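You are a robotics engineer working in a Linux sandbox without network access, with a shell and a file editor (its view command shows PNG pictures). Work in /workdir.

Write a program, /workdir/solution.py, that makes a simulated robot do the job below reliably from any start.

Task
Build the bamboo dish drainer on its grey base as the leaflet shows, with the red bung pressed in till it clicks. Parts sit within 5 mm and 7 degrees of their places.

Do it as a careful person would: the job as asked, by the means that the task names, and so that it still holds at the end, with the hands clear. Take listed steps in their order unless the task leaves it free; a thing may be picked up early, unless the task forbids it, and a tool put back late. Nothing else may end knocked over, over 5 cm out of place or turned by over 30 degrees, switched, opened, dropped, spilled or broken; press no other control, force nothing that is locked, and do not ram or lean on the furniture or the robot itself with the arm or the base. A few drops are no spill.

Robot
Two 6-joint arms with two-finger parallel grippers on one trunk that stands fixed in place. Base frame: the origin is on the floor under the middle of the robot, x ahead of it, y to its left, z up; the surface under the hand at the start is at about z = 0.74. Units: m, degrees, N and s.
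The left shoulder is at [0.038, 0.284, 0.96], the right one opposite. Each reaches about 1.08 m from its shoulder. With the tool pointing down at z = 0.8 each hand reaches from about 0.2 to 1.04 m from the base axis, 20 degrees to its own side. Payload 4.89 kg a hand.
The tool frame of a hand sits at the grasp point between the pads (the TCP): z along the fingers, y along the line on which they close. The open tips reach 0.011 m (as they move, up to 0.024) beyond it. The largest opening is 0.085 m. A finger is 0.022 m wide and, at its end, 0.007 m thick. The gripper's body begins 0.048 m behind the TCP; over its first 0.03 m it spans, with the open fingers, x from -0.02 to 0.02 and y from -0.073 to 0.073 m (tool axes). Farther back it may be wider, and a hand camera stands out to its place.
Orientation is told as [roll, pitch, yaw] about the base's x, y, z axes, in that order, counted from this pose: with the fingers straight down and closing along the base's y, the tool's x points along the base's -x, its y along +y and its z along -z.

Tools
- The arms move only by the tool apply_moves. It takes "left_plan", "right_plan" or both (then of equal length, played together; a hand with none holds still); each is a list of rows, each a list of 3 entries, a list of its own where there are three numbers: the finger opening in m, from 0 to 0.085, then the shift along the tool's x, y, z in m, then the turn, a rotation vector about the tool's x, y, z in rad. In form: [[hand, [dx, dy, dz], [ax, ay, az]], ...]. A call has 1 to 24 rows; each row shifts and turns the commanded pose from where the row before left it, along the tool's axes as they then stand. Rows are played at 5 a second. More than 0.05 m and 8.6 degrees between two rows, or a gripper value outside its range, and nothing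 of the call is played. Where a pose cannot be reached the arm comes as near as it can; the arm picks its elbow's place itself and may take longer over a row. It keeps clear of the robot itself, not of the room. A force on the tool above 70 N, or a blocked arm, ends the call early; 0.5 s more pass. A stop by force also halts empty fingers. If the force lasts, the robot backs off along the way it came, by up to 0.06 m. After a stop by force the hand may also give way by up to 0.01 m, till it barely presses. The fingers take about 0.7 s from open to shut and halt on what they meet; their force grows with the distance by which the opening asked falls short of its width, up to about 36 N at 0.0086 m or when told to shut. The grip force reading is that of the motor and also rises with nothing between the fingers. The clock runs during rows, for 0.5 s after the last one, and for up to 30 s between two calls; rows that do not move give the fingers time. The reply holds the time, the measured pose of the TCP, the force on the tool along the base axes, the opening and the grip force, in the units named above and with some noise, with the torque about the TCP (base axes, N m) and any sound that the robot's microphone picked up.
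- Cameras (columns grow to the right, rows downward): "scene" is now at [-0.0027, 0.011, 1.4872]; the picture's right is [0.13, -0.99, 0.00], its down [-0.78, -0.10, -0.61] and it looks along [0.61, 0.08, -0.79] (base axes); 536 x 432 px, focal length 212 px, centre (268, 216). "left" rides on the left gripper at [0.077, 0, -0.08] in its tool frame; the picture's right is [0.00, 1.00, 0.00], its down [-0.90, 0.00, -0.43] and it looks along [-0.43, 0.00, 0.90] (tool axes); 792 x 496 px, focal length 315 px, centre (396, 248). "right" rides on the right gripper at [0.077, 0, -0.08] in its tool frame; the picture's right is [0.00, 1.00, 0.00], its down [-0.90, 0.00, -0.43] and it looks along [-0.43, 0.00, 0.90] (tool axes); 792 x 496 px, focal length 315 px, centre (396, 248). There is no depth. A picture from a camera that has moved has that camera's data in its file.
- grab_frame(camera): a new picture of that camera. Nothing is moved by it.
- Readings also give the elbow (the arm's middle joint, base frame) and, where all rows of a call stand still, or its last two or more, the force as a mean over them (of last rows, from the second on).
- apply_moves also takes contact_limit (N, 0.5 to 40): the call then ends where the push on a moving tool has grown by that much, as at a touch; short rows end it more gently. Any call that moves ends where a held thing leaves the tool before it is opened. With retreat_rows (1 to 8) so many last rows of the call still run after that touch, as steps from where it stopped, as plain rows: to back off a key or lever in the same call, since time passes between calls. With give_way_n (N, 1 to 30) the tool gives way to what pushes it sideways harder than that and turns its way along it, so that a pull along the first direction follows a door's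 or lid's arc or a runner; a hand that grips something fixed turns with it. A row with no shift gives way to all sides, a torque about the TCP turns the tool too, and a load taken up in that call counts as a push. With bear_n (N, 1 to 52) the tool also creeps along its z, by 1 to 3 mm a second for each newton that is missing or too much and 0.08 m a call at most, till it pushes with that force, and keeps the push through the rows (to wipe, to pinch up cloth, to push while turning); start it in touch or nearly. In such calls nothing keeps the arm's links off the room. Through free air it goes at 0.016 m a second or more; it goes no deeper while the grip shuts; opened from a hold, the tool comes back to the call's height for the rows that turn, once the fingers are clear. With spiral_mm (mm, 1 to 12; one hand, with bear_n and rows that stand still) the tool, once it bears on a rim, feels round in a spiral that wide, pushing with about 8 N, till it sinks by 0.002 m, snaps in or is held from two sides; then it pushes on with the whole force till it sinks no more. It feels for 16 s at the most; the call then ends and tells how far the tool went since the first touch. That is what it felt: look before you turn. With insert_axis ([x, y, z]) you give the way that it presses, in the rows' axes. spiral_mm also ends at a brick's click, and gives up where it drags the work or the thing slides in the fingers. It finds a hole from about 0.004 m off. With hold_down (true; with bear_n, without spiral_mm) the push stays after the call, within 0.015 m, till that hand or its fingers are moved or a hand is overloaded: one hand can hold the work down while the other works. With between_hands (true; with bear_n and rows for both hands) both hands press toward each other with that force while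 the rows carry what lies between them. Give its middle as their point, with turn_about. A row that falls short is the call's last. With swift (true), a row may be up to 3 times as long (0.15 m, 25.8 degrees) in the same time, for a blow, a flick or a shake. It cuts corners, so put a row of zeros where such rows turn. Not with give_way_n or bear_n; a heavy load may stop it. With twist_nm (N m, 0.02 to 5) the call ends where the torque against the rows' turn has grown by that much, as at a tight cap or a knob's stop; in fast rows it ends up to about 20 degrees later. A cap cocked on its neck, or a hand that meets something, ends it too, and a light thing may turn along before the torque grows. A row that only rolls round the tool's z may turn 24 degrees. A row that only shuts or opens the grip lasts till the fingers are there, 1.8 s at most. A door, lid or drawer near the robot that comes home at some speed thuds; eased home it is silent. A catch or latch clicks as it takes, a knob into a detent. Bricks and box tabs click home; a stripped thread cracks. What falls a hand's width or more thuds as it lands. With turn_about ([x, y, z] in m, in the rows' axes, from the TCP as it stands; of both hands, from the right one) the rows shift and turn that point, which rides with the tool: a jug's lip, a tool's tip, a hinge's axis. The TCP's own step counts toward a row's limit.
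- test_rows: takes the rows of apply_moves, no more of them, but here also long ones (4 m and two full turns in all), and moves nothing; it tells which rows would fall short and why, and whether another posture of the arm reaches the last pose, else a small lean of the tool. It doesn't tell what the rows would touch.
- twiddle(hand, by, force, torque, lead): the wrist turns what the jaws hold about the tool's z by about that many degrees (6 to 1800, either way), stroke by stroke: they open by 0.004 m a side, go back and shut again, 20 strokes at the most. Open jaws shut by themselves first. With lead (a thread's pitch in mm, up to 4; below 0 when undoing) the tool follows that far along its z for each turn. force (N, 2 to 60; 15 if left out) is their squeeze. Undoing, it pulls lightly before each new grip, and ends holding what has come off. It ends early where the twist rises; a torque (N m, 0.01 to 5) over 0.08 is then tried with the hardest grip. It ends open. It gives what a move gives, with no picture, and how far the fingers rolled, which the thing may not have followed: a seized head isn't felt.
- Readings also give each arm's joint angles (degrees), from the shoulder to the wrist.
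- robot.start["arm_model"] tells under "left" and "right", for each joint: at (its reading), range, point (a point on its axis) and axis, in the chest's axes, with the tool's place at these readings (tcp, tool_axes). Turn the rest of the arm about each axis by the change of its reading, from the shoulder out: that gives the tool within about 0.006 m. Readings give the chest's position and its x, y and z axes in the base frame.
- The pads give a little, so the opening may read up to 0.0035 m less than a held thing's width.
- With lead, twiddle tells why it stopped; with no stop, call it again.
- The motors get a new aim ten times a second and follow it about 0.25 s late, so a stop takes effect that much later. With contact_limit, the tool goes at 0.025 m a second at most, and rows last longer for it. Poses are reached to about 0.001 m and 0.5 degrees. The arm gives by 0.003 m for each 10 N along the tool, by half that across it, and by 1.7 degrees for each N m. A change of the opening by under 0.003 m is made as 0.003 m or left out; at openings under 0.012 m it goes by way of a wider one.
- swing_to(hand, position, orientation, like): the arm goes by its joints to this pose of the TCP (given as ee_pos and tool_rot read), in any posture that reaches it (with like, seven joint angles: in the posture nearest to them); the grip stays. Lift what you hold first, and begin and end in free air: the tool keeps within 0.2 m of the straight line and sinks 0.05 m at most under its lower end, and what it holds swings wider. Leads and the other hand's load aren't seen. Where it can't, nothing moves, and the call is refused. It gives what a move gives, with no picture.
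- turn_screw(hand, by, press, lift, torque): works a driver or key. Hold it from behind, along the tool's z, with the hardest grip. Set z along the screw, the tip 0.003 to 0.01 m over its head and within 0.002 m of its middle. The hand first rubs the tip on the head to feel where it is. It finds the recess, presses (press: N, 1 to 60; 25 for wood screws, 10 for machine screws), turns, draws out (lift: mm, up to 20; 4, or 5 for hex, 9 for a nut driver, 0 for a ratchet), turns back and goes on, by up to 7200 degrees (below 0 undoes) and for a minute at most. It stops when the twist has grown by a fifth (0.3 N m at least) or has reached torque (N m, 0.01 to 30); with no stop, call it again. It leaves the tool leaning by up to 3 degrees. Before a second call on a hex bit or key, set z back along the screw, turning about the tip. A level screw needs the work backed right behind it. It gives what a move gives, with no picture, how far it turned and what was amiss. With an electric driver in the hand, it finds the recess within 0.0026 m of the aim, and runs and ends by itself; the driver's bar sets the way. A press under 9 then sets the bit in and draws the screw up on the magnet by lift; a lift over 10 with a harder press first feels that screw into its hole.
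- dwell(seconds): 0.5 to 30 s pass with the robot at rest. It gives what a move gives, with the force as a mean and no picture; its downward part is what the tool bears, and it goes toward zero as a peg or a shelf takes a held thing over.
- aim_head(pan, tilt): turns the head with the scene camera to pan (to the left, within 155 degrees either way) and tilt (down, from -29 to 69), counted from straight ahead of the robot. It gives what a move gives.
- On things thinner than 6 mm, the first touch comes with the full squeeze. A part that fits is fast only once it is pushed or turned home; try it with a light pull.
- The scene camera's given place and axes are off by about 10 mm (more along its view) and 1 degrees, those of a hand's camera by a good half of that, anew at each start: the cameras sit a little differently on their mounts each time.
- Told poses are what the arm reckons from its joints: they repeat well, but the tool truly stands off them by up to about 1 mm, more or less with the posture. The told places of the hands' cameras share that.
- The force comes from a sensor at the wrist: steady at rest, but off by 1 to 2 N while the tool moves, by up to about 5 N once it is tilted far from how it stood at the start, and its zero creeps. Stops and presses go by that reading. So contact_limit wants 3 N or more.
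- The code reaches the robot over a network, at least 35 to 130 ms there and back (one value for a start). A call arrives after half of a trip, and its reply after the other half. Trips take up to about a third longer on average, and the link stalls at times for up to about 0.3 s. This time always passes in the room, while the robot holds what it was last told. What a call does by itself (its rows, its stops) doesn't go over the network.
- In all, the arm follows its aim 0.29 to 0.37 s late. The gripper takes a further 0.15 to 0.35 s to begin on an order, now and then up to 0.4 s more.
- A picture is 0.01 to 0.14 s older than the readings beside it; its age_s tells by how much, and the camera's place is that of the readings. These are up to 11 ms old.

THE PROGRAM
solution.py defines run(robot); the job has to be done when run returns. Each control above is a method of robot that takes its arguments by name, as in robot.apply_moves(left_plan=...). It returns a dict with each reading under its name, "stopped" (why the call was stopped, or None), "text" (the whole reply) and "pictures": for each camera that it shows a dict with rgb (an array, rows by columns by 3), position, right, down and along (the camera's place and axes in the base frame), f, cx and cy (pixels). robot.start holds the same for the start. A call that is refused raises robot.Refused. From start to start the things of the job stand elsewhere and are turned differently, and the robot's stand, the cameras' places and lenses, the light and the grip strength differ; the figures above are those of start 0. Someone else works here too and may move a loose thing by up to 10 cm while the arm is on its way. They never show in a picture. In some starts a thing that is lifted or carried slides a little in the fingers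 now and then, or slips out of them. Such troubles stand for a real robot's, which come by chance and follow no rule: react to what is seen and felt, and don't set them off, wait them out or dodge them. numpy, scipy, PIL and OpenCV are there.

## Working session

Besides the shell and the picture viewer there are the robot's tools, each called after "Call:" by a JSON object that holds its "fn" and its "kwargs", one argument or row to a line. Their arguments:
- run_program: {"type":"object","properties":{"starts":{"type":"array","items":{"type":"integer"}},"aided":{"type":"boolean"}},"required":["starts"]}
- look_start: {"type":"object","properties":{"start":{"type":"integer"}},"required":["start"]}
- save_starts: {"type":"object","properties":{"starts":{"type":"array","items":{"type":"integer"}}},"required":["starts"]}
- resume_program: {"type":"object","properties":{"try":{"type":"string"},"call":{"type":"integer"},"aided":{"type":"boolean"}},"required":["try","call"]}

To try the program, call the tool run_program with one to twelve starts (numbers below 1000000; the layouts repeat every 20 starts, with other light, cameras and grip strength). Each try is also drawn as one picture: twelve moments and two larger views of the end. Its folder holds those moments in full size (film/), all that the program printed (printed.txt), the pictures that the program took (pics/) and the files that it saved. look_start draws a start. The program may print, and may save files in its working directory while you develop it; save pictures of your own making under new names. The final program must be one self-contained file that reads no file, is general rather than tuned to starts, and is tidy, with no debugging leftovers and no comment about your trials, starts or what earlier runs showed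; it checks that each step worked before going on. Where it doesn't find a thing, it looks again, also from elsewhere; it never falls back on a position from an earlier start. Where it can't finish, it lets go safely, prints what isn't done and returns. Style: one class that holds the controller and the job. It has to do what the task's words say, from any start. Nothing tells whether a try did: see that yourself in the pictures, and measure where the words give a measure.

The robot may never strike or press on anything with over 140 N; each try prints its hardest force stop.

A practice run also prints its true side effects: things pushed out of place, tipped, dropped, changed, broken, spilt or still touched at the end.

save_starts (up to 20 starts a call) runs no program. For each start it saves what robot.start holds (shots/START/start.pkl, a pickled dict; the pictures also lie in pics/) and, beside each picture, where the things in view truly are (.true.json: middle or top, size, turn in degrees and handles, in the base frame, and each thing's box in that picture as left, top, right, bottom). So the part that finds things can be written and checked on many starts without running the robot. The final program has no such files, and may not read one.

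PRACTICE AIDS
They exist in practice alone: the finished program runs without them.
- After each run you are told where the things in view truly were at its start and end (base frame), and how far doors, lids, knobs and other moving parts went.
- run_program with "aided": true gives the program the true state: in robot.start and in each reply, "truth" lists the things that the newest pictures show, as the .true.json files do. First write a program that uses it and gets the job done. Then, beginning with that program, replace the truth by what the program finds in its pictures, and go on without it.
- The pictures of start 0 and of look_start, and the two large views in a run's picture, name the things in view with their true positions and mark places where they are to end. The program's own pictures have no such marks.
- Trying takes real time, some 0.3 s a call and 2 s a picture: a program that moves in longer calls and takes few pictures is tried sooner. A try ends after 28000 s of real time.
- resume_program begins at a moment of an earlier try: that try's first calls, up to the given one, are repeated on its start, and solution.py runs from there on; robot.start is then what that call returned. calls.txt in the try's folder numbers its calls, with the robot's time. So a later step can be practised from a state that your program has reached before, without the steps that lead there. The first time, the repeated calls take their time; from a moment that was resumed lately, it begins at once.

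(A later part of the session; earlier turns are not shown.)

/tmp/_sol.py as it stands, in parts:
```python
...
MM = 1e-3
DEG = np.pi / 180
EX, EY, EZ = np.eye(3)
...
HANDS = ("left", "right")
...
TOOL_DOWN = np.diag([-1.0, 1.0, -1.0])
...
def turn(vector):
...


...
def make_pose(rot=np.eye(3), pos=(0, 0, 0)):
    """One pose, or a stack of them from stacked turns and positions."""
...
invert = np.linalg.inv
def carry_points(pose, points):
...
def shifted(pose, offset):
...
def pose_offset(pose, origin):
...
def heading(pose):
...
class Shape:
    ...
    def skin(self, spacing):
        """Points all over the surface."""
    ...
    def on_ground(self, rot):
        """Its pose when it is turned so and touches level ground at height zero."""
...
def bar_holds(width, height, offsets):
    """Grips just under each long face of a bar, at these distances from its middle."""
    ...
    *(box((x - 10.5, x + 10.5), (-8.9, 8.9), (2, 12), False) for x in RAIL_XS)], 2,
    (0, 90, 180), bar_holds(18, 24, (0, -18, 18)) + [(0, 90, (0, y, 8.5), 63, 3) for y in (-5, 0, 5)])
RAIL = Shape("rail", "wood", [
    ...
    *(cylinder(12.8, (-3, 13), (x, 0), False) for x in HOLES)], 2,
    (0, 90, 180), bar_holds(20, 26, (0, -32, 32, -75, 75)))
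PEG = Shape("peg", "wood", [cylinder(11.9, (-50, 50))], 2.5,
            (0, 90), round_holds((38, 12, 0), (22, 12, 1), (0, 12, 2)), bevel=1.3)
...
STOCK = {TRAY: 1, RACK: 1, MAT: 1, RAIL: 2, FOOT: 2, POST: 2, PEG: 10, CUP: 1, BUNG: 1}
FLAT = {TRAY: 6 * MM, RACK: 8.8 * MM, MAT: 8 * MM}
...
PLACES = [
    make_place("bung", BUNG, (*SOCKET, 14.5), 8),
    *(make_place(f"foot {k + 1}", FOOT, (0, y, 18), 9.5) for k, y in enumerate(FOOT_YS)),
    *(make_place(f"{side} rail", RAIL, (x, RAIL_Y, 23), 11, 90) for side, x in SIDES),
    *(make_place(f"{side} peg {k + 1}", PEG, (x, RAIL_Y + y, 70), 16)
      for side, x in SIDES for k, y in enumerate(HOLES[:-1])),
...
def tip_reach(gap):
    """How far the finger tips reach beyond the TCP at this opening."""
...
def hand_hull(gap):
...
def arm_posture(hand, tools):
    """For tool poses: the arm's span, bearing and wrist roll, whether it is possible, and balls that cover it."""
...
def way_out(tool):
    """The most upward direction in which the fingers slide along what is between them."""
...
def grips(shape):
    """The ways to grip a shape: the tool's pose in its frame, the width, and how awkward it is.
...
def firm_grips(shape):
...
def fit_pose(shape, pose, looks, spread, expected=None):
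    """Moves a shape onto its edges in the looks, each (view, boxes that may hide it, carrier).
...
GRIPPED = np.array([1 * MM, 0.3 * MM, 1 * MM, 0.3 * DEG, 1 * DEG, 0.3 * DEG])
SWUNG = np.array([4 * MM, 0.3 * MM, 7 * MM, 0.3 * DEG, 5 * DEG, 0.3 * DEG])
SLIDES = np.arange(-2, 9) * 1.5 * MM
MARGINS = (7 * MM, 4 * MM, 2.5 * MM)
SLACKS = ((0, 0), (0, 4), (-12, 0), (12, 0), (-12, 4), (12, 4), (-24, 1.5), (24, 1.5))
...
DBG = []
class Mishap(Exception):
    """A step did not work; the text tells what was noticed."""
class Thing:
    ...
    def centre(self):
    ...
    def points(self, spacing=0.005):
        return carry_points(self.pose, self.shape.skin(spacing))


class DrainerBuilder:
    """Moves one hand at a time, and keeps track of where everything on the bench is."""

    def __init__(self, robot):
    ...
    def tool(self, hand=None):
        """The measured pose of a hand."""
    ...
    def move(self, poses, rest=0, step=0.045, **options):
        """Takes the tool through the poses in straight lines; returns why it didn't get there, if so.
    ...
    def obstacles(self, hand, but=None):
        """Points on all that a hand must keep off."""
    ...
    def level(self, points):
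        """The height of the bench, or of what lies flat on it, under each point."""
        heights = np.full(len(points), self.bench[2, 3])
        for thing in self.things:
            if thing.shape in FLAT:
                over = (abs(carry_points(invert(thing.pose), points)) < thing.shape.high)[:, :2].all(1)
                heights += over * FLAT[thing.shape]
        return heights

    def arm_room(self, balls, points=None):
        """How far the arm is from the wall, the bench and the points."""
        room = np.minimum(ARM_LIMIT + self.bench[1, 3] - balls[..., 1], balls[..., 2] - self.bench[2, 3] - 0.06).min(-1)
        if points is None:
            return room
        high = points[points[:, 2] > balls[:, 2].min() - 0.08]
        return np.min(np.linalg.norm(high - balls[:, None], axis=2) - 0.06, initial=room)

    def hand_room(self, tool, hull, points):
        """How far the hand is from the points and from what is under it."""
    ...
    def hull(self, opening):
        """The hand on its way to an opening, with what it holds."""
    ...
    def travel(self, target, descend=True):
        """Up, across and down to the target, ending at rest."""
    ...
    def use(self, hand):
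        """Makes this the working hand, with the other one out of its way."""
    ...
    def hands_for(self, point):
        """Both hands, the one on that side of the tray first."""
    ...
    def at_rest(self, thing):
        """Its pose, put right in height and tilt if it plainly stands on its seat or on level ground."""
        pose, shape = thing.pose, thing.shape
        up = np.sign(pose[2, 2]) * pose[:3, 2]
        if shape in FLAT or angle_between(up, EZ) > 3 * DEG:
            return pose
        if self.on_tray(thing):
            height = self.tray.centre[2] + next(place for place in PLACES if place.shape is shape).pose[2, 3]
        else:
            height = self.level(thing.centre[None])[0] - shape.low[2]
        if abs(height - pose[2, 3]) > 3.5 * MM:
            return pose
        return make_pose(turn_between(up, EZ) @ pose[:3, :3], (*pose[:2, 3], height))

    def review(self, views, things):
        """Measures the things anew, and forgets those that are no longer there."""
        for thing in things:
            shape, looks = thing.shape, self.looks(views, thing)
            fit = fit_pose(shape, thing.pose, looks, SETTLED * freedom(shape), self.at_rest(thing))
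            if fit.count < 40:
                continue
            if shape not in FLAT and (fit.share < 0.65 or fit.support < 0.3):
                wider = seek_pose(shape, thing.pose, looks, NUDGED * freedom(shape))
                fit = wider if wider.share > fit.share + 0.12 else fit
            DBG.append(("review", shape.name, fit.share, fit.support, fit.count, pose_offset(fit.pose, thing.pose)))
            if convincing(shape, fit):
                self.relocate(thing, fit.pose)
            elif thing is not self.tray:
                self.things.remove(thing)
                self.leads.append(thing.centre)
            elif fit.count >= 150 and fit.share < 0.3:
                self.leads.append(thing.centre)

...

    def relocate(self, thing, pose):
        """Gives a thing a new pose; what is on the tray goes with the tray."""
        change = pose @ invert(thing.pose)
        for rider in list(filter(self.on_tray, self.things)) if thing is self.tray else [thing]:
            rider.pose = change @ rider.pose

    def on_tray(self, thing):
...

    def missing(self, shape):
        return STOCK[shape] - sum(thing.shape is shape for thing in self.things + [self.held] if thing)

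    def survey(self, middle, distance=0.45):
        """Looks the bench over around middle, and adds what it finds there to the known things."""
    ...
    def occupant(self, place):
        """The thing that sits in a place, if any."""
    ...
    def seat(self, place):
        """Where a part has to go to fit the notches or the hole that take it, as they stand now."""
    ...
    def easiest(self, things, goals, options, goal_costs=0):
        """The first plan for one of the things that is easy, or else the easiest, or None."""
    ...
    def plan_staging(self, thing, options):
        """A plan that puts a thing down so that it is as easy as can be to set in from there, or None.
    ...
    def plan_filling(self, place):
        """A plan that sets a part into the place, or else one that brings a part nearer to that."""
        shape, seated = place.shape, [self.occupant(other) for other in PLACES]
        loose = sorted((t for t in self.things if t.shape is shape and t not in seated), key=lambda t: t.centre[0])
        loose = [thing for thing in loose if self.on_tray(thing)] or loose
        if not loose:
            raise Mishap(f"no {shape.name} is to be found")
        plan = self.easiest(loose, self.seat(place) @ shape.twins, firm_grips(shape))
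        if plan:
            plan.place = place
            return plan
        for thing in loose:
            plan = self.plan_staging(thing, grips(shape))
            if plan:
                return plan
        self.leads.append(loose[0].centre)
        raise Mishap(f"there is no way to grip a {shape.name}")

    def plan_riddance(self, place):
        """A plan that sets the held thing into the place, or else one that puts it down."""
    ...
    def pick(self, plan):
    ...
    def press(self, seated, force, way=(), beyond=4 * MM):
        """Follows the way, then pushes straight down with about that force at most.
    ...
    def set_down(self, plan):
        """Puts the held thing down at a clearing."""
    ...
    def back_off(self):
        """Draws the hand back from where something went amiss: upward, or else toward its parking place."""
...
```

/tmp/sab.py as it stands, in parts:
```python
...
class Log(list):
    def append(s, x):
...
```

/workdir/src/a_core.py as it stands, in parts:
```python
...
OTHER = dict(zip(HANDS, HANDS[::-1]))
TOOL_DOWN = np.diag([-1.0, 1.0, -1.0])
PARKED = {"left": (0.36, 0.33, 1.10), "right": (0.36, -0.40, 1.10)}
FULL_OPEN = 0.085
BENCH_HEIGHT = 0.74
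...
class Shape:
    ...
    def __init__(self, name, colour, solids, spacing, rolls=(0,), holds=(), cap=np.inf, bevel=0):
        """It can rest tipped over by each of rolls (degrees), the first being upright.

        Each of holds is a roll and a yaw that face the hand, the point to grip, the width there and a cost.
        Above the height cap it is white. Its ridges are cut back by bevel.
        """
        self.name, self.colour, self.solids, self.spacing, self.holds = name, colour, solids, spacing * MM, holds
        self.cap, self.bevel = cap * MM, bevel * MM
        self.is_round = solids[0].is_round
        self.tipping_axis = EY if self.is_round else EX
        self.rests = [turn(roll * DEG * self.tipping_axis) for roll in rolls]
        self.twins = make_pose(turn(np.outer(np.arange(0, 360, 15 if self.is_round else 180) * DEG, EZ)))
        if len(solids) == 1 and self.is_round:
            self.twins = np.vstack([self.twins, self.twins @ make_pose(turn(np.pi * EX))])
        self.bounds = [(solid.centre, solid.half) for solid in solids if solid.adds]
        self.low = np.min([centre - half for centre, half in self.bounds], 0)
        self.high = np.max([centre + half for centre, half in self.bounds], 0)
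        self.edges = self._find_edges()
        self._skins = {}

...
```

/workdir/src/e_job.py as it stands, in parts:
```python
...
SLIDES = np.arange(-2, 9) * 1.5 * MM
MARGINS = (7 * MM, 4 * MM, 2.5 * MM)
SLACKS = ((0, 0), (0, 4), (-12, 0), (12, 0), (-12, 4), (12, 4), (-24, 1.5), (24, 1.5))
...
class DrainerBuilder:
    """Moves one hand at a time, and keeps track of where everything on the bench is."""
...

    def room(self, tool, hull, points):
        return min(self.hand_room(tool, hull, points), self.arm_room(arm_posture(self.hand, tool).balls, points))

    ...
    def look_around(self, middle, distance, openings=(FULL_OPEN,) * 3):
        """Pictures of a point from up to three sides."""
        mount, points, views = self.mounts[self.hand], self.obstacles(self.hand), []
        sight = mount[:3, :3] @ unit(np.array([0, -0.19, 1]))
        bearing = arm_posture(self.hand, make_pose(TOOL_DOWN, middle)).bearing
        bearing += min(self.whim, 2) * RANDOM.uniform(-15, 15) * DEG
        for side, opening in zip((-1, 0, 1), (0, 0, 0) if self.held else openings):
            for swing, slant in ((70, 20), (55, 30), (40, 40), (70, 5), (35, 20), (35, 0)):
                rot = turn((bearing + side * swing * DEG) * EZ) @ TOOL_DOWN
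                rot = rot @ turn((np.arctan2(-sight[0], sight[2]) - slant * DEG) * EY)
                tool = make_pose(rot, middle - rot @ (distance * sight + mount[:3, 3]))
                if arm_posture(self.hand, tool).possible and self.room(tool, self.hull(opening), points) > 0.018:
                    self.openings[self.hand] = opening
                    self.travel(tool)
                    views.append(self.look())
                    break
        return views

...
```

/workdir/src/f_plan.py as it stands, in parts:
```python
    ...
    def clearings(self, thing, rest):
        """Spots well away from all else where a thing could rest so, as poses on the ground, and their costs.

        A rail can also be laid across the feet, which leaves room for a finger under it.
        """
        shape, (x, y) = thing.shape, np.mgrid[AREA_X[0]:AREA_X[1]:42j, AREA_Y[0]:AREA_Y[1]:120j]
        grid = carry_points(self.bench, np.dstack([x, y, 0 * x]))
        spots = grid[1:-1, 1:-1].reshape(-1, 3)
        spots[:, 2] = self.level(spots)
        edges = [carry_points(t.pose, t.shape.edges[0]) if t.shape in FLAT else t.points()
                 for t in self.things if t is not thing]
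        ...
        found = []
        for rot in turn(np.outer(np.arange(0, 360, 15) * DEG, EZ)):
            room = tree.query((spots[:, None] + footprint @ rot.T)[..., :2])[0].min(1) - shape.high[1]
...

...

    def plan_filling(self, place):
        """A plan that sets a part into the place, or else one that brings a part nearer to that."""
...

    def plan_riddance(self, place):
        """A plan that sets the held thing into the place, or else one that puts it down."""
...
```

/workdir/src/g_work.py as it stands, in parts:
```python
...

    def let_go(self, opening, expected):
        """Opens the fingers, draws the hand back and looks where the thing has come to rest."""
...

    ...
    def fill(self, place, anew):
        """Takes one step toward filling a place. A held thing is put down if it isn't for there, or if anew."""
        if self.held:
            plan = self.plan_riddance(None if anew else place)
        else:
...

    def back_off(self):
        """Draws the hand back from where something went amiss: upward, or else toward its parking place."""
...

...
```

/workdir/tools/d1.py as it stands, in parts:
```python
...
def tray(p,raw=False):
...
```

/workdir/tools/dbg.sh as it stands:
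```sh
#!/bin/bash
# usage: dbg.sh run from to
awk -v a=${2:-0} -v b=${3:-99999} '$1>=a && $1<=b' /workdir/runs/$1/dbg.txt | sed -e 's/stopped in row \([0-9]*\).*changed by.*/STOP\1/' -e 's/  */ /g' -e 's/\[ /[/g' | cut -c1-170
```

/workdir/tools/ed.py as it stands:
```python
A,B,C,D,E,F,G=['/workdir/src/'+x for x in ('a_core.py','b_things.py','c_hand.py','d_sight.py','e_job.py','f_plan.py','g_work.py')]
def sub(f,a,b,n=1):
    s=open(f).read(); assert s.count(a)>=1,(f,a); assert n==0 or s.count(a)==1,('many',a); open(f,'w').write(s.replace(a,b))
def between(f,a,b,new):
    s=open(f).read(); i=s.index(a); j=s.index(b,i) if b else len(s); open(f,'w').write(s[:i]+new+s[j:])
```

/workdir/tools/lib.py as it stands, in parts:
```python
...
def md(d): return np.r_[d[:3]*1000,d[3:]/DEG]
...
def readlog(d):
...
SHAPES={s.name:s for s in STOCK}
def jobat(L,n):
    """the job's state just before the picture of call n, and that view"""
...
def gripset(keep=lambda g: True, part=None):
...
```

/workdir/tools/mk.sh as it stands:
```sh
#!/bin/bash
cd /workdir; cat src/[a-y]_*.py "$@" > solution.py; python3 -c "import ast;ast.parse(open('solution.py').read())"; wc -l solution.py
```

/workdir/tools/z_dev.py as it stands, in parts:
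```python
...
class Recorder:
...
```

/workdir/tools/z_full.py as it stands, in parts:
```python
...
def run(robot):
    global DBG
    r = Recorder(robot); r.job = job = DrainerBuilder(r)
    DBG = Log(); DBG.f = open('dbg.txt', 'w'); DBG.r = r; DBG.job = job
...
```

View /workdir/v/b.png

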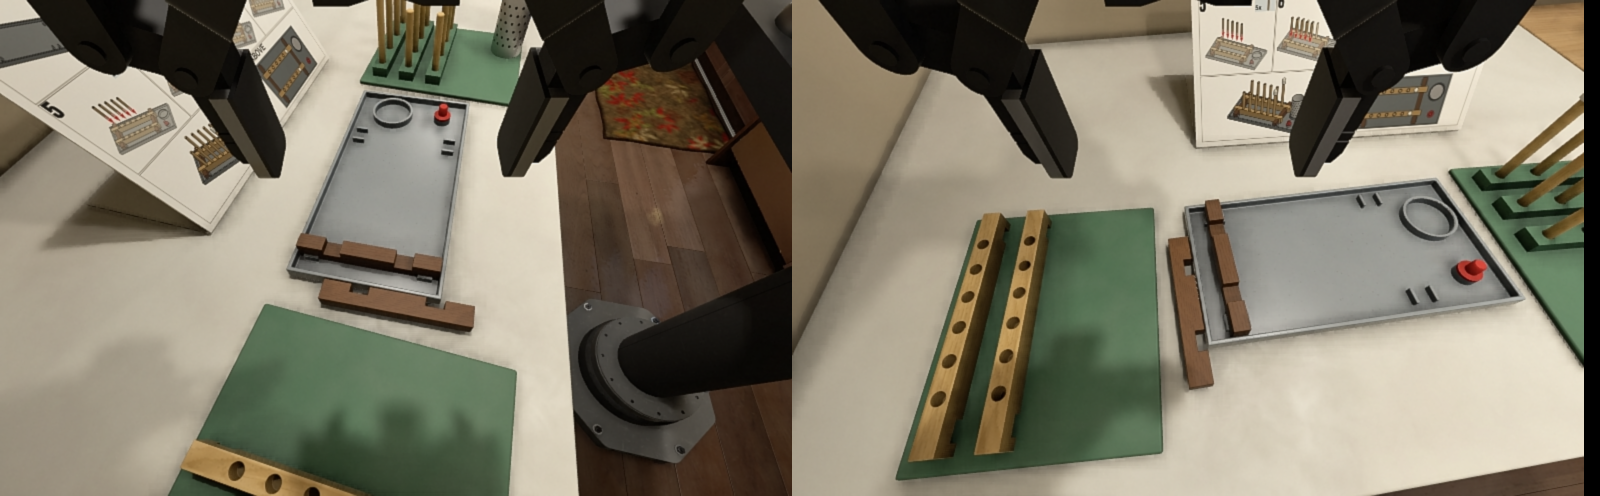

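```bash
cd /workdir && export OMP_NUM_THREADS=1 && python3 tools/gripset.py && cat > /tmp/x.py <<'E'
exec(open('/workdir/tools/lib.py').read())
part=int(sys.argv[1])
WIDE=np.arange(-7,9)*1.5*MM
for g in gripset(lambda g:g['first'],part):
    v=g['v']; sh=SHAPES[g['shape']]; looks=[(v,v.hand_boxes,v.tool)]
    down=-way_out(v.tool)@v.tool[:3,:3]
    fits={s:fit_pose(sh,shifted(g['pose'],s*down),looks,GRIPPED) for s in WIDE}
    key=lambda s: fits[s].proof-2*fits[s].strain-3*(s!=0)
    a=max([s for s in fits if s>-3.1*MM],key=key); b=max(fits,key=key)
    if a!=b: print(g['run'],g['n'],g['shape'],'old %.1f %.2f %.1f new %.1f %.2f %.1f'%(a*1000,fits[a].share,key(a),b*1000,fits[b].share,key(b)),md(pose_offset(fits[b].pose,fits[a].pose)),flush=True)
E
(python3 /tmp/x.py 0 > /tmp/o0 & python3 /tmp/x.py 1 > /tmp/o1; wait); cat /tmp/o0 /tmp/o1
```

```text
756 Counter({('peg', True): 346, ('foot', True): 78, ('rail', True): 78, ('peg', False): 76, ('post', True): 63, ('bung', True): 45, ('cup', True): 32, ('rail', False): 23, ('post', False): 9, ('bung', False): 5, ('cup', False): 1})
014s105 330 post old -3.0 0.85 24.2 new -9.0 0.89 32.3 [ 0.61 -0.02 -5.52  0.01  0.72 -0.  ]
013s32 50 bung old 0.0 0.34 -23.4 new -6.0 0.37 -19.6 [-2.59  0.01 -6.05  0.02  0.08 -0.  ]
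```

```bash
cd /workdir && tools/dbg.sh 013_start32 42 62; python3 tools/ov.py 013s32:50
```

```text
 44 136.8 review bung 0.79 0.68 176 [-2.9 -2.33 -0.12 -0.71 1.1 -0.2 ]
 50 149.2 grip bung 0.72 0.59 90 [-0.29 0.06 2.26 0.03 -9.98 -0. ]
 50 149.2 review base 0.78 0.54 639 [0.29 -0.92 0. 0. 0. 0.09]
 52 151.1 grip bung 0.63 0.59 90 [0.57 -0.04 -0.52 0. 0.28 0. ]
 52 151.1 review base 0.88 0.72 590 [-0.28 0.58 -0. 0. 0. 0.01]
 52 151.1 aim [0. 0. 0.]
 53 154.8 press 7 [0.05 -1.14 5.55 -0.32 -0.08 -0.08] [0.8, -0.8, 1.3] STOP12
 54 157.8 press 10 [0.35 -1.34 2.15 -0.32 -0.08 -0.08] [1.9, -4.1, 1.0] STOP12
 55 161.0 press 32 [0.25 -1.84 -2.15 -0.17 -0.25 -0.06] [0.1, -3.0, 18.7] snap None
 59 165.1 review bung 0.76 0.60 120 [0.04 -0.01 -0.03 -0.63 -0.01 0. ]
 59 165.1 plan foot 1 left c0.0 w18 open [32, 32] at [621.87 358.48 759.29] | lean 0 roll -13 | lean 0 roll 3
 61 172.9 review foot 0.98 0.92 250 [0.02 0.41 -0.05 0.02 0.13 -0. ]
```

View /workdir/v/b.png

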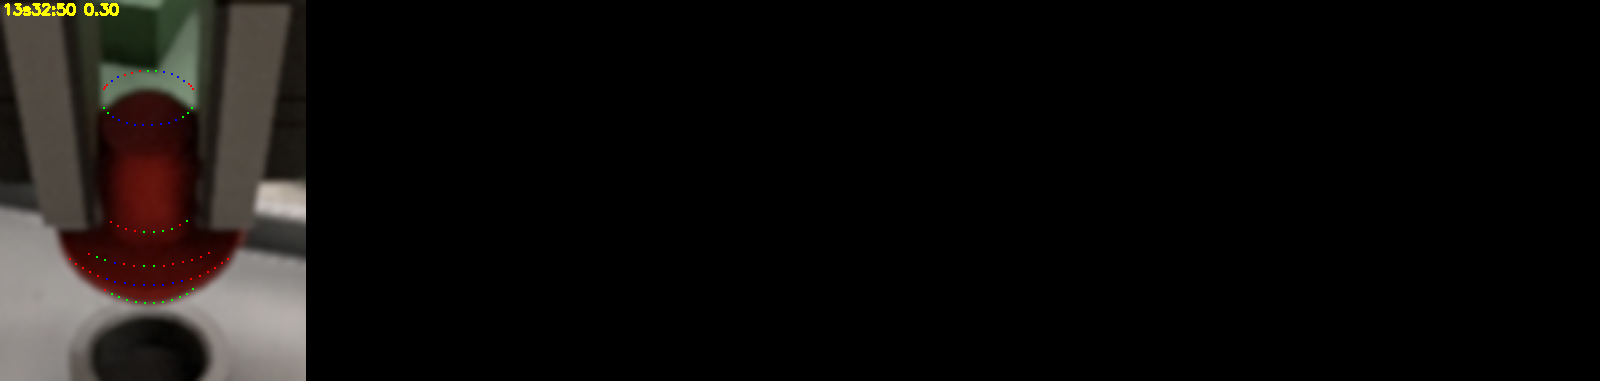

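```bash
cd /workdir && cp -r src /tmp/src_014 && cat > /tmp/e.py <<'E'
exec(open('/workdir/tools/ed.py').read())
sub(E,"SLIDES = np.arange(-2, 9) * 1.5 * MM","SLIDES = np.arange(-7, 9) * 1.5 * MM")
sub(E,"fit = wider if wider.share > fit.share + 0.12 else fit","fit = wider if wider.share > fit.share + 0.12 and wider.strain < 9 else fit")
sub(E,'''        for thing in things:
            shape, looks = thing.shape, self.looks(views, thing)
''','''        for thing in filter(lambda thing: thing in self.things, things):
            shape, looks = thing.shape, self.looks(views, thing)
''')
sub(E,'''                self.things.remove(thing)
                self.leads.append(thing.centre)
            elif fit.count''','''                self.things = [other for other in self.things if other not in self.riders(thing)]
                self.leads.append(thing.centre)
            elif fit.count''')
between(E,"    def relocate(","    def missing(",'''    def riders(self, thing):
        """A thing with all that it bears."""
        return [t for t in self.things if t is thing or thing.bears(t.centre) and t.shape not in FLAT]

    def relocate(self, thing, pose):
        """Gives a thing a new pose; what is on the tray goes with the tray."""
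        change = pose @ invert(thing.pose)
        for rider in self.riders(thing) if thing is self.tray else [thing]:
            rider.pose = change @ rider.pose

''')
sub(E,'''        return carry_points(self.pose, self.shape.skin(spacing))
''','''        return carry_points(self.pose, self.shape.skin(spacing))

    def bears(self, points):
        """Whether it is a flat thing that lies under the points."""
        return self.shape in FLAT and (abs(carry_points(invert(self.pose), points)) < self.shape.high)[..., :2].all(-1)
''')
between(E,"        heights = np.full(len(points), self.bench[2, 3])","    def arm_room",'''        return self.bench[2, 3] + sum(FLAT[t.shape] * t.bears(points) for t in self.things if t.shape in FLAT)

''')
sub(E,"if self.on_tray(thing):","if self.tray.bears(thing.centre):")
sub(F,"if self.on_tray(thing)] or loose","if self.tray.bears(thing.centre)] or loose")
sub(B,"bar_holds(18, 24, (0, -18, 18))","bar_holds(18, 24, (0, -18, 18, -75, 75))")
sub(B,"bar_holds(20, 26, (0, -32, 32, -75, 75))","bar_holds(20, 26, (0, -32, 32, -75, 75, -113, 113))")
E
python3 /tmp/e.py && grep -n on_tray src/*; cat > tools/t_flush.py <<'E'
# t_flush.py run call shape place seed count: things lying flush against something
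exec(open('/workdir/tools/lib.py').read())
run,n,shape,pname=sys.argv[1],int(sys.argv[2]),SHAPES[sys.argv[3]],sys.argv[4]
L=readlog('runs/'+run); rng=np.random.default_rng(int(sys.argv[5]))
while 'snap' not in L[n][2]: n-=1
res=[]
for k in range(int(sys.argv[6])):
    job,v=jobat(L,n); job.held=None
    pl=next(p for p in PLACES if p.name==pname); o=job.occupant(pl)
    seated=[job.occupant(p) for p in PLACES]
    job.things=[t for t in job.things if t is not o and (t.shape is not shape or t in seated)]
    O=np.vstack([x.points(.003) for x in job.things])
    while True:
        xy=carry_points(job.bench,(rng.uniform(-.17,.12),rng.uniform(-.4,.4),0)); xy[2]=job.level(xy[None])[0]
        yaw=rng.uniform(0,6.3) if k%2 else rng.integers(4)*np.pi/2+heading(job.bench)+rng.normal()*.03
        t=Thing(shape,make_pose(turn(yaw*EZ),xy)@shape.on_ground(shape.rests[1+rng.integers(len(shape.rests)-1)]))
        tree=cKDTree(O[O[:,2]>xy[2]+2*MM]); P=t.points(.003)
        if tree.query(P)[0].min()<.003 or np.ptp(job.level(P))>1e-6: continue
        way=turn((yaw+np.pi/2)*EZ)[:,0]; ok=False
        for s in np.arange(0,.06,.0005):
            if tree.query(P+s*way)[0].min()<.0015: ok=True; break
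        if ok and np.ptp(job.level(P+s*way))<1e-6: t.pose=shifted(t.pose,s*way); break
    job.things.append(t); t0=time.time(); out=''
    try: p=job.plan_filling(pl); out='drag' if getattr(p,'way',None) is not None else 'set' if p.place else 'stage'; out+=' c%.1f'%p.cost
    except Mishap as e: out='NONE'
    print('  at',(t.centre-job.bench[:3,3])*1000,'yaw %.0f'%(yaw/DEG),out,'%.1fs'%(time.time()-t0),flush=True); res.append(out.split()[0])
print(shape.name,collections.Counter(res))
E
tools/dbg.sh 013_start8 | grep plan | cut -c1-40
```

```text
 28 86.6 plan bung right c1.2 w14 open [
 42 124.1 plan foot 1 left c1.0 w18 open
 54 148.7 plan foot 2 left c1.5 w18 open
 65 170.9 plan far rail left c0.1 w20 op
 82 208.6 plan near rail left c0.1 w20 o
 93 230.7 plan far peg 1 right c1.0 w12 
 105 255.6 plan far peg 2 right c0.0 w12
 116 277.9 plan far peg 3 right c0.0 w12
 127 300.7 plan far peg 4 right c0.0 w12
 138 323.3 plan far peg 5 right c0.0 w12
 149 343.4 plan near peg 1 right c0.0 w1
 160 365.2 plan near peg 2 right c0.0 w1
 171 388.0 plan near peg 3 right c0.0 w1
 182 411.3 plan near peg 4 right c0.0 w1
 194 436.8 plan near peg 5 right c0.0 w1
 205 461.1 plan far post right c0.0 w17 
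 216 481.4 plan near post right c0.0 w17
 227 502.2 plan cup right c0.0 w56 open 
```

```bash
cd /workdir && export OMP_NUM_THREADS=1 && (python3 tools/t_flush.py 013_start8 54 foot "foot 2" 1 14 > /tmp/o0; python3 tools/t_flush.py 013_start8 28 bung "bung" 1 10 >> /tmp/o0) & (cd /workdir; export OMP_NUM_THREADS=1; python3 tools/t_flush.py 013_start8 127 peg "far peg 4" 1 14 > /tmp/o1;  python3 tools/t_flush.py 013_start8 82 rail "near rail" 1 8 >> /tmp/o1); wait; cat /tmp/o0 /tmp/o1
```

```text
  at [-103.47  -77.27    8.9 ] yaw 269 stage c13.3 9.6s
  at [-114.81  103.26   12.  ] yaw 280 stage c47.4 6.0s
  at [-20.98 204.52   8.9 ] yaw 1 stage c23.3 6.7s
  at [-114.27  107.81    8.9 ] yaw 260 stage c13.0 6.0s
  at [-105.92  -85.89    8.9 ] yaw 268 stage c13.5 6.1s
  at [-134.07  -66.7     8.9 ] yaw 247 stage c12.8 6.1s
  at [110.37 205.7   12.  ] yaw -3 stage c45.9 5.8s
  at [ 0.87 -5.24 18.  ] yaw 149 stage c45.2 5.7s
  at [-42.75 340.38  20.  ] yaw 0 NONE 7.3s
  at [-57.43 301.01  20.  ] yaw 330 stage c45.2 5.7s
  at [-103.51  -12.92    8.9 ] yaw 270 stage c14.0 6.3s
  at [41.7  36.07 18.  ] yaw 245 stage c45.4 5.9s
  at [-76.63 392.15  20.  ] yaw 0 NONE 7.1s
  at [-46.48 315.27  16.9 ] yaw 344 stage c11.4 6.7s
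foot Counter({'stage': 12, 'NONE': 2})
  at [-103.97  -77.26   11.61] yaw 269 stage c9.1 3.9s
  at [-103.5   105.32   13.04] yaw 280 NONE 3.5s
  at [-21.   206.02  11.61] yaw 1 NONE 3.9s
  at [-45.34 283.95  21.04] yaw 153 NONE 5.8s
  at [-98.95 265.68  26.2 ] yaw 271 stage c21.9 4.1s
  at [-24.27 276.71  21.04] yaw 228 stage c14.7 4.7s
  at [ -0.24 252.3   26.2 ] yaw 176 stage c27.8 5.9s
  at [-51.91 -91.8   17.61] yaw 40 set c6.3 0.4s
  at [ 47.01 154.44  19.04] yaw 269 stage c16.0 4.5s
  at [ 94.85 187.22  18.2 ] yaw 130 stage c21.4 4.4s
bung Counter({'stage': 6, 'NONE': 3, 'set': 1})
  at [-111.8  -180.16    5.95] yaw -0 set c12.4 1.1s
  at [-124.54  134.56    5.95] yaw 308 set c10.5 0.6s
  at [-59.24  34.67  11.95] yaw 267 NONE 15.1s
  at [-110.37   28.75    5.95] yaw 288 set c10.5 0.6s
  at [-96.77 105.36   5.95] yaw 268 NONE 4.8s
  at [-96.81  99.38   5.95] yaw 272 NONE 4.9s
  at [-97.05  75.4    5.95] yaw 268 NONE 5.0s
  at [-104.73  -60.61    5.95] yaw 260 stage c15.0 5.7s
  at [-94.82 118.83   5.95] yaw 270 NONE 4.9s
  at [-122.81  -24.42    5.95] yaw 303 set c10.5 0.7s
  at [25.61 52.8  11.95] yaw 271 NONE 20.8s
  at [ -88.33 -348.63   14.75] yaw 204 set c11.9 1.7s
  at [98.77 33.15  5.95] yaw 91 NONE 5.3s
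  at [-127.65   73.4     5.95] yaw 227 set c11.6 0.7s
peg Counter({'NONE': 7, 'set': 6, 'stage': 1})
  at [-104.47  -77.26   10.  ] yaw 269 stage c37.8 14.8s
  at [ 110.48 -206.31   10.  ] yaw 93 stage c20.0 8.2s
  at [-104.24  -88.91   13.  ] yaw 272 stage c48.9 6.7s
  at [-116.34    2.81   13.  ] yaw 262 stage c47.0 6.4s
  at [-76.7  204.98  10.  ] yaw -0 stage c21.0 8.3s
  at [-125.28  -52.43   10.  ] yaw 280 stage c19.1 9.1s
  at [-104.7   -14.64   10.  ] yaw 270 NONE 10.3s
  at [-121.64   20.75   13.  ] yaw 259 stage c45.9 6.6s
rail Counter({'stage': 7, 'NONE': 1})
```

```bash
cd /workdir && cat > /tmp/e.py <<'E'
exec(open('/workdir/tools/ed.py').read())
sub(B,"bar_holds(18, 24, (0, -18, 18, -75, 75))","bar_holds(18, 24, (0, -18, 18))")
sub(B,"bar_holds(20, 26, (0, -32, 32, -75, 75, -113, 113))","bar_holds(20, 26, (0, -32, 32, -75, 75))")
between(F,"    def plan_filling(","    def plan_riddance(",'''    def loose_parts(self, shape):
        """The parts to choose from, nearest first; any that lie about on the tray have to go first."""
        seated = [self.occupant(place) for place in PLACES]
        loose = sorted((t for t in self.things if t.shape is shape and t not in seated), key=lambda t: t.centre[0])
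        if not loose:
            raise Mishap(f"no {shape.name} is to be found")
        return [thing for thing in loose if self.tray.bears(thing.centre)] or loose

    def plan_filling(self, place):
        """A plan that sets a part into the place, or else one that brings a part nearer to that, or None."""
        shape, loose = place.shape, self.loose_parts(place.shape)
        plan = self.easiest(loose, self.seat(place) @ shape.twins, firm_grips(shape))
        if plan:
            plan.place = place
            return plan
        return next(filter(None, (self.plan_staging(thing, grips(shape)) for thing in loose)), None)

    def plan_dragging(self, thing):
        """The hand, its pose and the direction for dragging a thing into the open under the shut fingers."""
        own = thing.points(0.002)
        top = own[own[:, 2] > own[:, 2].max() - 0.3 * MM]
        spot = top[np.linalg.norm(top - thing.centre, axis=1).argmin()] + tip_reach(0) * EZ
        for hand in self.hands_for(thing.centre):
            points, options = self.obstacles(hand, thing), []
            tree = cKDTree(points[points[:, 2] > own[:, 2].min() + 2 * MM])
            way = max(COMPASS @ EX, key=lambda way: sum(tree.query(own + d * way)[0].min() for d in STROKE))
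            for ahead, rot in itertools.product(np.arange(9) * MM, COMPASS @ TOOL_DOWN):
                tools = make_pose(rot, spot + np.outer(ahead + STROKE, way))
                if arm_posture(hand, tools).possible.all():
                    room = min(self.room(hand, tool, hand_hull(0), points) for tool in tools)
                    options += [(min(room, 2 * MM) - ahead / 3, tools[0])] * (room > 0.7 * MM)
            if options:
                return hand, max(options, key=lambda option: option[0])[1], way
        raise Mishap(f"there is no way to get at the {thing.shape.name}")

''')
sub(F,"for rot in turn(np.outer(np.arange(0, 360, 15) * DEG, EZ)):","for rot in COMPASS:")
sub(A,'''TOOL_DOWN = np.diag([-1.0, 1.0, -1.0])
''','''TOOL_DOWN = np.diag([-1.0, 1.0, -1.0])
COMPASS = Rotation.from_rotvec(np.outer(np.arange(0, 360, 15) * DEG, EZ)).as_matrix()
''')
sub(A,"make_pose(turn(np.outer(np.arange(0, 360, 15 if self.is_round else 180) * DEG, EZ)))","make_pose(COMPASS if self.is_round else COMPASS[::12])")
sub(E,'''    def room(self, tool, hull, points):
        return min(self.hand_room(tool, hull, points), self.arm_room(arm_posture(self.hand, tool).balls, points))''','''    def room(self, hand, tool, hull, points):
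        return min(self.hand_room(tool, hull, points), self.arm_room(arm_posture(hand, tool).balls, points))''')
sub(E,'''                if arm_posture(self.hand, tool).possible and self.room(tool, self.hull(opening), points) > 0.018:''','''                room = self.room(self.hand, tool, self.hull(opening), points)
                if arm_posture(self.hand, tool).possible and room > 0.018:''')
sub(E,"MARGINS = (7","STROKE = np.linspace(0, 0.03, 5)\nMARGINS = (7")
sub(G,'''    def let_go(self''','''    def drag_clear(self, thing):
        """Drags or rolls a thing that is too hemmed in to be gripped."""
        self.leads.append(thing.centre)
        hand, tool, way = self.plan_dragging(thing)
        DBG.append(("drag", thing.shape.name, hand, thing.pose, tool, way))
        self.use(hand)
        self.openings[hand] = 0
        self.travel(shifted(tool, 0.025 * EZ))
        if abs(self.press(tool, 3, [shifted(tool, 0.006 * EZ)])) > 2.5 * MM:
            raise Mishap(f"the fingers haven't come down on the {thing.shape.name}")
        pressed = shifted(self.aim, -1.5 * MM * EZ)
        self.move([pressed, shifted(pressed, STROKE[-1] * way)], step=0.003, contact_limit=20)
        DBG.append(("dragged", self.readings[self.hand + "_force"], self.readings["stopped"]))
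        self.back_off()

    def let_go(self''')
between(G,"        if self.held:\n            plan = self.plan_riddance(None if anew else place)","    def back_off",'''        plan = self.plan_riddance(None if anew else place) if self.held else self.plan_filling(place)
        if not plan:
            return self.drag_clear(self.loose_parts(place.shape)[0])
        DBG.append(("plan", plan))
        if not self.held:
            self.pick(plan)
        (self.set_in if plan.place else self.set_down)(plan)

''')
sub('/workdir/tools/t_flush.py',"try: p=job.plan_filling(pl); out='drag' if getattr(p,'way',None) is not None else 'set' if p.place else 'stage'; out+=' c%.1f'%p.cost",
 "try:\n        p=job.plan_filling(pl)\n        if p: out=('set' if p.place else 'stage')+' c%.1f'%p.cost\n        else: h,tool,way=job.plan_dragging(t); out='drag %s %s %s'%(h,way,(tool[:3,3]-t.centre)*1000)")
sub('/workdir/tools/z_full.py',"    r = Recorder(robot);","""    if not all(h in robot.start.get('pictures', {}) for h in HANDS):
        robot.start = dict(robot.start, pictures={h: robot.grab_frame(camera=h)['pictures'][h] for h in HANDS})
    r = Recorder(robot);""")
E
python3 /tmp/e.py; export OMP_NUM_THREADS=1;  (python3 tools/t_flush.py 013_start8 54 foot "foot 2" 1 14 > /tmp/o0; python3 tools/t_flush.py 013_start8 28 bung "bung" 1 10 >> /tmp/o0) & (cd /workdir; export OMP_NUM_THREADS=1; python3 tools/t_flush.py 013_start8 127 peg "far peg 4" 1 14 > /tmp/o1;  python3 tools/t_flush.py 013_start8 82 rail "near rail" 1 8 >> /tmp/o1); wait; grep -hv "stage c\|set c" /tmp/o0 /tmp/o1; tools/mk.sh tools/z_dev.py tools/z_full.py; sed -n 66,72p runs/014_start106/calls.txt | cut -c1-150
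```

```text
1711 solution.py
66 181.6 s apply_moves
67 182.9 s apply_moves
68 184.7 s apply_moves
69 184.7 s grab_frame
70 193.2 s apply_moves
71 196.8 s apply_moves
72 196.8 s grab_frameTraceback (most recent call last):
  File "/workdir/tools/t_flush.py", line 27, in <module>
    else: h,tool,way=job.plan_dragging(t); out='drag %s %s %s'%(h,way,(tool[:3,3]-t.centre)*1000)
                     ~~~~~~~~~~~~~~~~~^^^
  File "/tmp/_sol.py", line 1421, in plan_dragging
    options += [(min(room, 2 * MM) - ahead / 3, tools[0])] * (room > 0.7 * MM)
               ~~~~~~~~~~~~~~~~~~~~~~~~~~~~~~~~~~~~~~~~~~~~^~~~~~~~~~~~~~~~~~~
TypeError: can't multiply sequence by non-int of type 'numpy.bool'
Traceback (most recent call last):
  File "/workdir/tools/t_flush.py", line 27, in <module>
    else: h,tool,way=job.plan_dragging(t); out='drag %s %s %s'%(h,way,(tool[:3,3]-t.centre)*1000)
                     ~~~~~~~~~~~~~~~~~^^^
  File "/tmp/_sol.py", line 1421, in plan_dragging
    options += [(min(room, 2 * MM) - ahead / 3, tools[0])] * (room > 0.7 * MM)
               ~~~~~~~~~~~~~~~~~~~~~~~~~~~~~~~~~~~~~~~~~~~~^~~~~~~~~~~~~~~~~~~
TypeError: can't multiply sequence by non-int of type 'numpy.bool'
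Traceback (most recent call last):
  File "/workdir/tools/t_flush.py", line 27, in <module>
    else: h,tool,way=job.plan_dragging(t); out='drag %s %s %s'%(h,way,(tool[:3,3]-t.centre)*1000)
                     ~~~~~~~~~~~~~~~~~^^^
  File "/tmp/_sol.py", line 1421, in plan_dragging
    options += [(min(room, 2 * MM) - ahead / 3, tools[0])] * (room > 0.7 * MM)
               ~~~~~~~~~~~~~~~~~~~~~~~~~~~~~~~~~~~~~~~~~~~~^~~~~~~~~~~~~~~~~~~
TypeError: can't multiply sequence by non-int of type 'numpy.bool'
Traceback (most recent call last):
  File "/workdir/tools/t_flush.py", line 27, in <module>
    else: h,tool,way=job.plan_dragging(t); out='drag %s %s %s'%(h,way,(tool[:3,3]-t.centre)*1000)
                     ~~~~~~~~~~~~~~~~~^^^
  File "/tmp/_sol.py", line 1421, in plan_dragging
    options += [(min(room, 2 * MM) - ahead / 3, tools[0])] * (room > 0.7 * MM)
               ~~~~~~~~~~~~~~~~~~~~~~~~~~~~~~~~~~~~~~~~~~~~^~~~~~~~~~~~~~~~~~~
TypeError: can't multiply sequence by non-int of type 'numpy.bool'
```

```bash
cd /workdir && cat > /tmp/e.py <<'E'
exec(open('/workdir/tools/ed.py').read())
sub(F,'''                if arm_posture(hand, tools).possible.all():
                    room = min(self.room(hand, tool, hand_hull(0), points) for tool in tools)
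                    options += [(min(room, 2 * MM) - ahead / 3, tools[0])] * (room > 0.7 * MM)
''','''                room = min(self.room(hand, tool, hand_hull(0), points) for tool in tools[::2])
                if room > 0.7 * MM and arm_posture(hand, tools).possible.all():
                    options.append((min(room, 2 * MM) - ahead / 3, tools[0]))
''')
E
python3 /tmp/e.py; export OMP_NUM_THREADS=1;  (python3 tools/t_flush.py 013_start8 54 foot "foot 2" 1 14 > /tmp/o0; python3 tools/t_flush.py 013_start8 28 bung "bung" 1 10 >> /tmp/o0) & (cd /workdir; export OMP_NUM_THREADS=1; python3 tools/t_flush.py 013_start8 127 peg "far peg 4" 1 14 > /tmp/o1;  python3 tools/t_flush.py 013_start8 82 rail "near rail" 1 8 >> /tmp/o1); wait; grep -hv "stage c\|set c" /tmp/o0 /tmp/o1; tools/mk.sh tools/z_dev.py tools/z_full.py
```

```text
  at [-42.75 340.38  20.  ] yaw 0 drag left [-0. -1.  0.] [-0.   -0.01 36.22] 9.5s
  at [-76.63 392.15  20.  ] yaw 0 drag left [-0.97 -0.26  0.  ] [-0.01  0.99 36.22] 8.9s
foot Counter({'stage': 12, 'drag': 2})
  at [-103.5   105.32   13.04] yaw 280 drag left [-1.  0.  0.] [-0.09 -5.11 36.01] 5.3s
  at [-21.   206.02  11.61] yaw 1 drag left [-0.87 -0.5   0.  ] [-2.5  -1.04 37.18] 6.5s
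  at [-45.34 283.95  21.04] yaw 153 drag left [0.71 0.71 0.  ] [-2.95  4.91 35.72] 8.1s
bung Counter({'stage': 6, 'drag': 3, 'set': 1})
  at [-59.24  34.67  11.95] yaw 267 NONE 24.5s
  at [-96.77 105.36   5.95] yaw 268 drag left [-1.  0.  0.] [-1.04 -0.98 30.17] 8.1s
  at [-96.81  99.38   5.95] yaw 272 drag right [-1.  0.  0.] [-0.97 -0.98 30.17] 7.9s
  at [-97.05  75.4    5.95] yaw 268 drag right [-1.  0.  0.] [-1.04 -0.98 30.17] 8.1s
  at [-94.82 118.83   5.95] yaw 270 drag left [-1.  0.  0.] [-3.   -0.98 30.17] 7.9s
  at [25.61 52.8  11.95] yaw 271 NONE 28.5s
  at [98.77 33.15  5.95] yaw 91 drag right [1. 0. 0.] [ 2.98  0.98 30.17] 7.9s
peg Counter({'set': 6, 'drag': 5, 'NONE': 2, 'stage': 1})
  at [-104.47  -77.26   10.  ] yaw 269 drag right [-0.97  0.26  0.  ] [-0.01 -1.   34.22] 14.6s
  at [-104.7   -14.64   10.  ] yaw 270 drag right [-1.  0.  0.] [ 0.01 -1.   34.22] 12.0s
rail Counter({'stage': 6, 'drag': 2})
1711 solution.py
```

```bash
cd /workdir && sed -i 's/STROKE = np.linspace(0, 0.03, 5)/STROKE = np.linspace(0, 0.02, 5)/' src/e_job.py && cat > tools/z_stop.py <<'E'

_fill = DrainerBuilder.fill
def fill(self, place, anew):
    if place and place.name == STOP_AT: raise RuntimeError('stop')
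    _fill(self, place, anew)
DrainerBuilder.fill = fill
STOP_AT = 'far rail'
E
tools/mk.sh tools/z_dev.py tools/z_full.py tools/z_stop.py
```

```text
1718 solution.py
```

Call:
{"fn": "resume_program", "kwargs": {
  "try": "014_start106",
  "call": 68
}}

```text
start 106: the program ran to its end; ended at 429 s after 84 calls; force stops 0; side effects: none; picture: runs/015_start106/film.png
truly, at the start (base frame, m): notched drainer foot middle [0.678, 0.32, 0.76], turned -93.0 degrees; drilled drainer rail middle [0.703, 0.423, 0.761], turned -3.0 degrees; notched drainer foot middle [0.693, 0.259, 0.76], turned -107.0 degrees; drilled drainer rail middle [0.701, 0.371, 0.761], turned -3.0 degrees; plate peg middle [0.802, -0.292, 0.799], turned -93.0 degrees; plate peg middle [0.8, -0.342, 0.799], turned -93.0 degrees; plate peg middle [0.757, -0.24, 0.799], turned -93.0 degrees; plate peg middle [0.754, -0.29, 0.799], turned -93.0 degrees; plate peg middle [0.752, -0.34, 0.799], turned -93.0 degrees; tall glass post middle [0.805, -0.242, 0.823], turned -93.0 degrees; plate peg middle [0.749, -0.389, 0.799], turned -93.0 degrees; plate peg middle [0.709, -0.237, 0.799], turned -93.0 degrees; plate peg middle [0.706, -0.287, 0.799], turned -93.0 degrees; plate peg middle [0.704, -0.337, 0.799], turned -93.0 degrees; plate peg middle [0.701, -0.387, 0.799], turned -93.0 degrees; tall glass post middle [0.797, -0.392, 0.823], turned -93.0 degrees
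truly, at the end (base frame, m): notched drainer foot middle [0.73, -0.061, 0.758], turned 90.0 degrees; notched drainer foot middle [0.73, 0.148, 0.758], turned -90.0 degrees; drilled drainer rail middle [0.701, 0.371, 0.761], turned -3.0 degrees; plate peg middle [0.802, -0.292, 0.799], turned -93.0 degrees; plate peg middle [0.8, -0.342, 0.799], turned -93.0 degrees; plate peg middle [0.757, -0.24, 0.799], turned -93.0 degrees; plate peg middle [0.754, -0.29, 0.799], turned -93.0 degrees; plate peg middle [0.752, -0.34, 0.799], turned -93.0 degrees; tall glass post middle [0.805, -0.242, 0.823], turned -93.0 degrees; plate peg middle [0.749, -0.389, 0.799], turned -93.0 degrees; plate peg middle [0.709, -0.237, 0.799], turned -93.0 degrees; plate peg middle [0.706, -0.287, 0.799], turned -93.0 degrees; plate peg middle [0.704, -0.337, 0.799], turned -93.0 degrees; plate peg middle [0.701, -0.387, 0.799], turned -93.0 degrees; tall glass post middle [0.797, -0.392, 0.823], turned -93.0 degrees; steel cutlery pot middle [0.588, -0.354, 0.795], turned -175.0 degrees
Trouble: the fingers haven't come down on the foot
Traceback (most recent call last):
  File "solution.py", line 1708, in run
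    try: job.build()
         ~~~~~~~~~^^
  File "solution.py", line 1662, in build
    self.assemble()
    ~~~~~~~~~~~~~^^
  File "solution.py", line 1637, in assemble
    worked = self.attempt(self.fill, place, tries[name] % 3 == 0)
  File "solution.py", line 1615, in attempt
    step(*arguments)
    ~~~~^^^^^^^^^^^^
  File "solution.py", line 1715, in fill
    if place and place.name == STOP_AT: raise RuntimeError('stop')
                                        ^^^^^^^^^^^^^^^^^^^^^^^^^^
RuntimeError: stop
calls 82 t 428.9
```

```bash
cd /workdir && tools/dbg.sh 015_start106 | grep -v "review\|peg\|post" 
```

```text
 21 229.2 mat 0.99 754 [698.5 344.03 740.19][-0. 0. 1.] left
 21 229.2 rail 0.98 1300 [700.26 369.79 761.45][0. 0.01 1. ] left
 21 229.2 rail 0.97 1240 [703.34 421.91 761.29][0. -0.01 1. ] left
 21 229.2 foot 0.97 850 [686.73 195.03 749.13][0.01 -1. 0.05] left
 21 229.2 foot 0.98 528 [728.53 147.63 758.22][-0. -0.01 1. ] left
 28 266.5 rack 0.87 2135 [694.96 -312.23 740.22][-0. -0. 1.] right
 28 266.5 cup 0.82 644 [587.55 -353.7 795.37][-0. -0. 1.] right
 28 266.5 bung 0.89 247 [680.86 -125.64 754.69][-0. 0. 1.] right
 28 266.5 drag foot left [686.73 195.03 749.13][0.01 -1. 0.05] [752.47 184.28 783.91][0. 0. -1.] [-866.03 500. 0. ]
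 31 298.8 press 3 [0.23 0.22 -2.51 0. 0. 0. ] [-0.4, 0.6, 0.4] STOP13
 31 298.8 TROUBLE the fingers haven't come down on the foot
 38 311.4 drag foot left [687.32 195.31 749.48][0.01 -1. 0.05] [739.81 185.7 783.42][0. 0. -1.] [-866.03 500. 0. ]
 40 327.5 press 3 [0.59 0.4 -2.02 0.2 -0. -0.1 ] [-0.5, 0.4, 0.9] STOP13
 41 329.9 dragged [0.4, -0.4, 4.5] None
 48 342.7 foot 0.97 940 [669.49 205.06 750.33][0.01 -1. -0. ] left
 48 342.7 plan STAGE foot left c40.0 w24 open [29, 38] at [669.49 205.06 750.33] | lean 0 roll 8 | lean 0 roll -62
 55 366.5 grip foot 0.98 0.91 204 [-0.55 0.02 1.1 -0.01 -0.39 0.05]
 56 371.0 press 3 [-0.41 0.31 -0.43 0.01 -0.11 -0.05] [-1.1, 0.7, 0.8] STOP13
 59 374.1 plan STAGE foot left c17.7 w63 open [77, 77] at [553.98 3.61 749. ] | lean 30 roll -148 | lean 48 roll 12
 67 398.6 grip foot 0.89 0.79 223 [-0.92 -0.02 0.45 0.12 0.81 0. ]
 68 402.8 press 3 [-0.03 0.56 -0.63 0.09 -0.11 -0.07] [0.4, 2.2, -0.3] None
 71 405.8 plan foot 2 left c1.3 w18 open [32, 32] at [562.44 4.31 752.06] | lean 0 roll -77 | lean 0 roll 26
 78 421.2 grip foot 0.98 0.96 197 [-0.16 0.01 0.62 0.01 -0.24 0.23]
 78 421.2 aim [0. 0. 0.]
 79 425.8 press 7 [0.1 -0.04 -0.54 -0.08 -0.04 0.02] [-0.6, 0.2, 1.0] STOP15
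```

```bash
cd /workdir && cat > /tmp/e.py <<'E'
exec(open('/workdir/tools/ed.py').read())
between(F,"        top = own[own[:, 2] > own[:, 2].max() - 0.3 * MM]","        for hand in self.hands_for(thing.centre):\n            points, options",'''        top = own[np.linalg.norm((own - thing.centre)[:, :2], axis=1) < 0.008, 2].max(initial=thing.centre[2])
        spot = np.r_[thing.centre[:2], top + tip_reach(0)]
''')
sub(G,"if abs(self.press(tool, 3, [shifted(tool, 0.006 * EZ)])) > 2.5 * MM:","if not -3.5 * MM < self.press(tool, 3, [shifted(tool, 0.006 * EZ)]) < 1.5 * MM:")
E
python3 /tmp/e.py; cat > tools/z_flush.py <<'E'

_fill0 = DrainerBuilder.fill
def fill0(self, place, anew):
    if not hasattr(self, 'did'):
        self.did = True
        thing = self.loose_parts(SHAPE)[0]
        for gap in (12, 16, 20):
            ground = self.tray.pose @ make_pose(turn(90 * DEG * EZ), (-(89.7 + SHAPE.high[1] / MM + gap) * MM, 0.03, 0))
            goals = np.array([ground @ make_pose(turn(k * np.pi * EZ)) @ shifted(SHAPE.on_ground(turn(t * DEG * EY) @ SHAPE.rests[1]), d * MM * EZ) @ make_pose(turn(f * np.pi * EZ)) for k in (0, 1) for f in (0, 1) for t, d in SLACKS[:6]])
            plan = self.easiest([thing], goals, grips(SHAPE))
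            if plan: break
        plan.resting = ground @ SHAPE.on_ground(SHAPE.rests[1])
        DBG.append(('plan', plan, gap))
        self.pick(plan); self.set_down(plan)
        for k in range(3):
            self.survey(ground[:3, 3], .36)
            thing = min((t for t in self.things if t.shape is SHAPE), key=lambda t: np.linalg.norm(t.centre - ground[:3, 3]))
            room = -(89.7 * MM + SHAPE.high[1]) - carry_points(invert(self.tray.pose), thing.centre)[0]
            DBG.append(('room', room * 1000, thing.pose))
            if room < 2 * MM: break
            tool = make_pose(TOOL_DOWN, thing.centre + (-0.003, 0, thing.points(.002)[:, 2].max() - thing.centre[2] + tip_reach(0)))
            self.openings[self.hand] = 0
            self.travel(shifted(tool, 0.025 * EZ)); self.press(tool, 3, [shifted(tool, 0.006 * EZ)])
            pressed = shifted(self.aim, -1.5 * MM * EZ)
            self.move([pressed, shifted(pressed, min(2 * room, room - 0.003) * EX)], step=0.003, contact_limit=20)
            self.back_off()
        self.survey(ground[:3, 3], .36)
        self.things = [t for t in self.things if t.shape is not SHAPE or np.linalg.norm(t.centre - ground[:3, 3]) < .15]
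        STOCK[SHAPE] = sum(t.shape is SHAPE for t in self.things)
        return
    _fill0(self, place, anew)
DrainerBuilder.fill = fill0
SHAPE = PEG
STOP_AT = 'far peg 3'
E
tools/mk.sh tools/z_dev.py tools/z_full.py tools/z_stop.py tools/z_flush.py
```

```text
1752 solution.py
```

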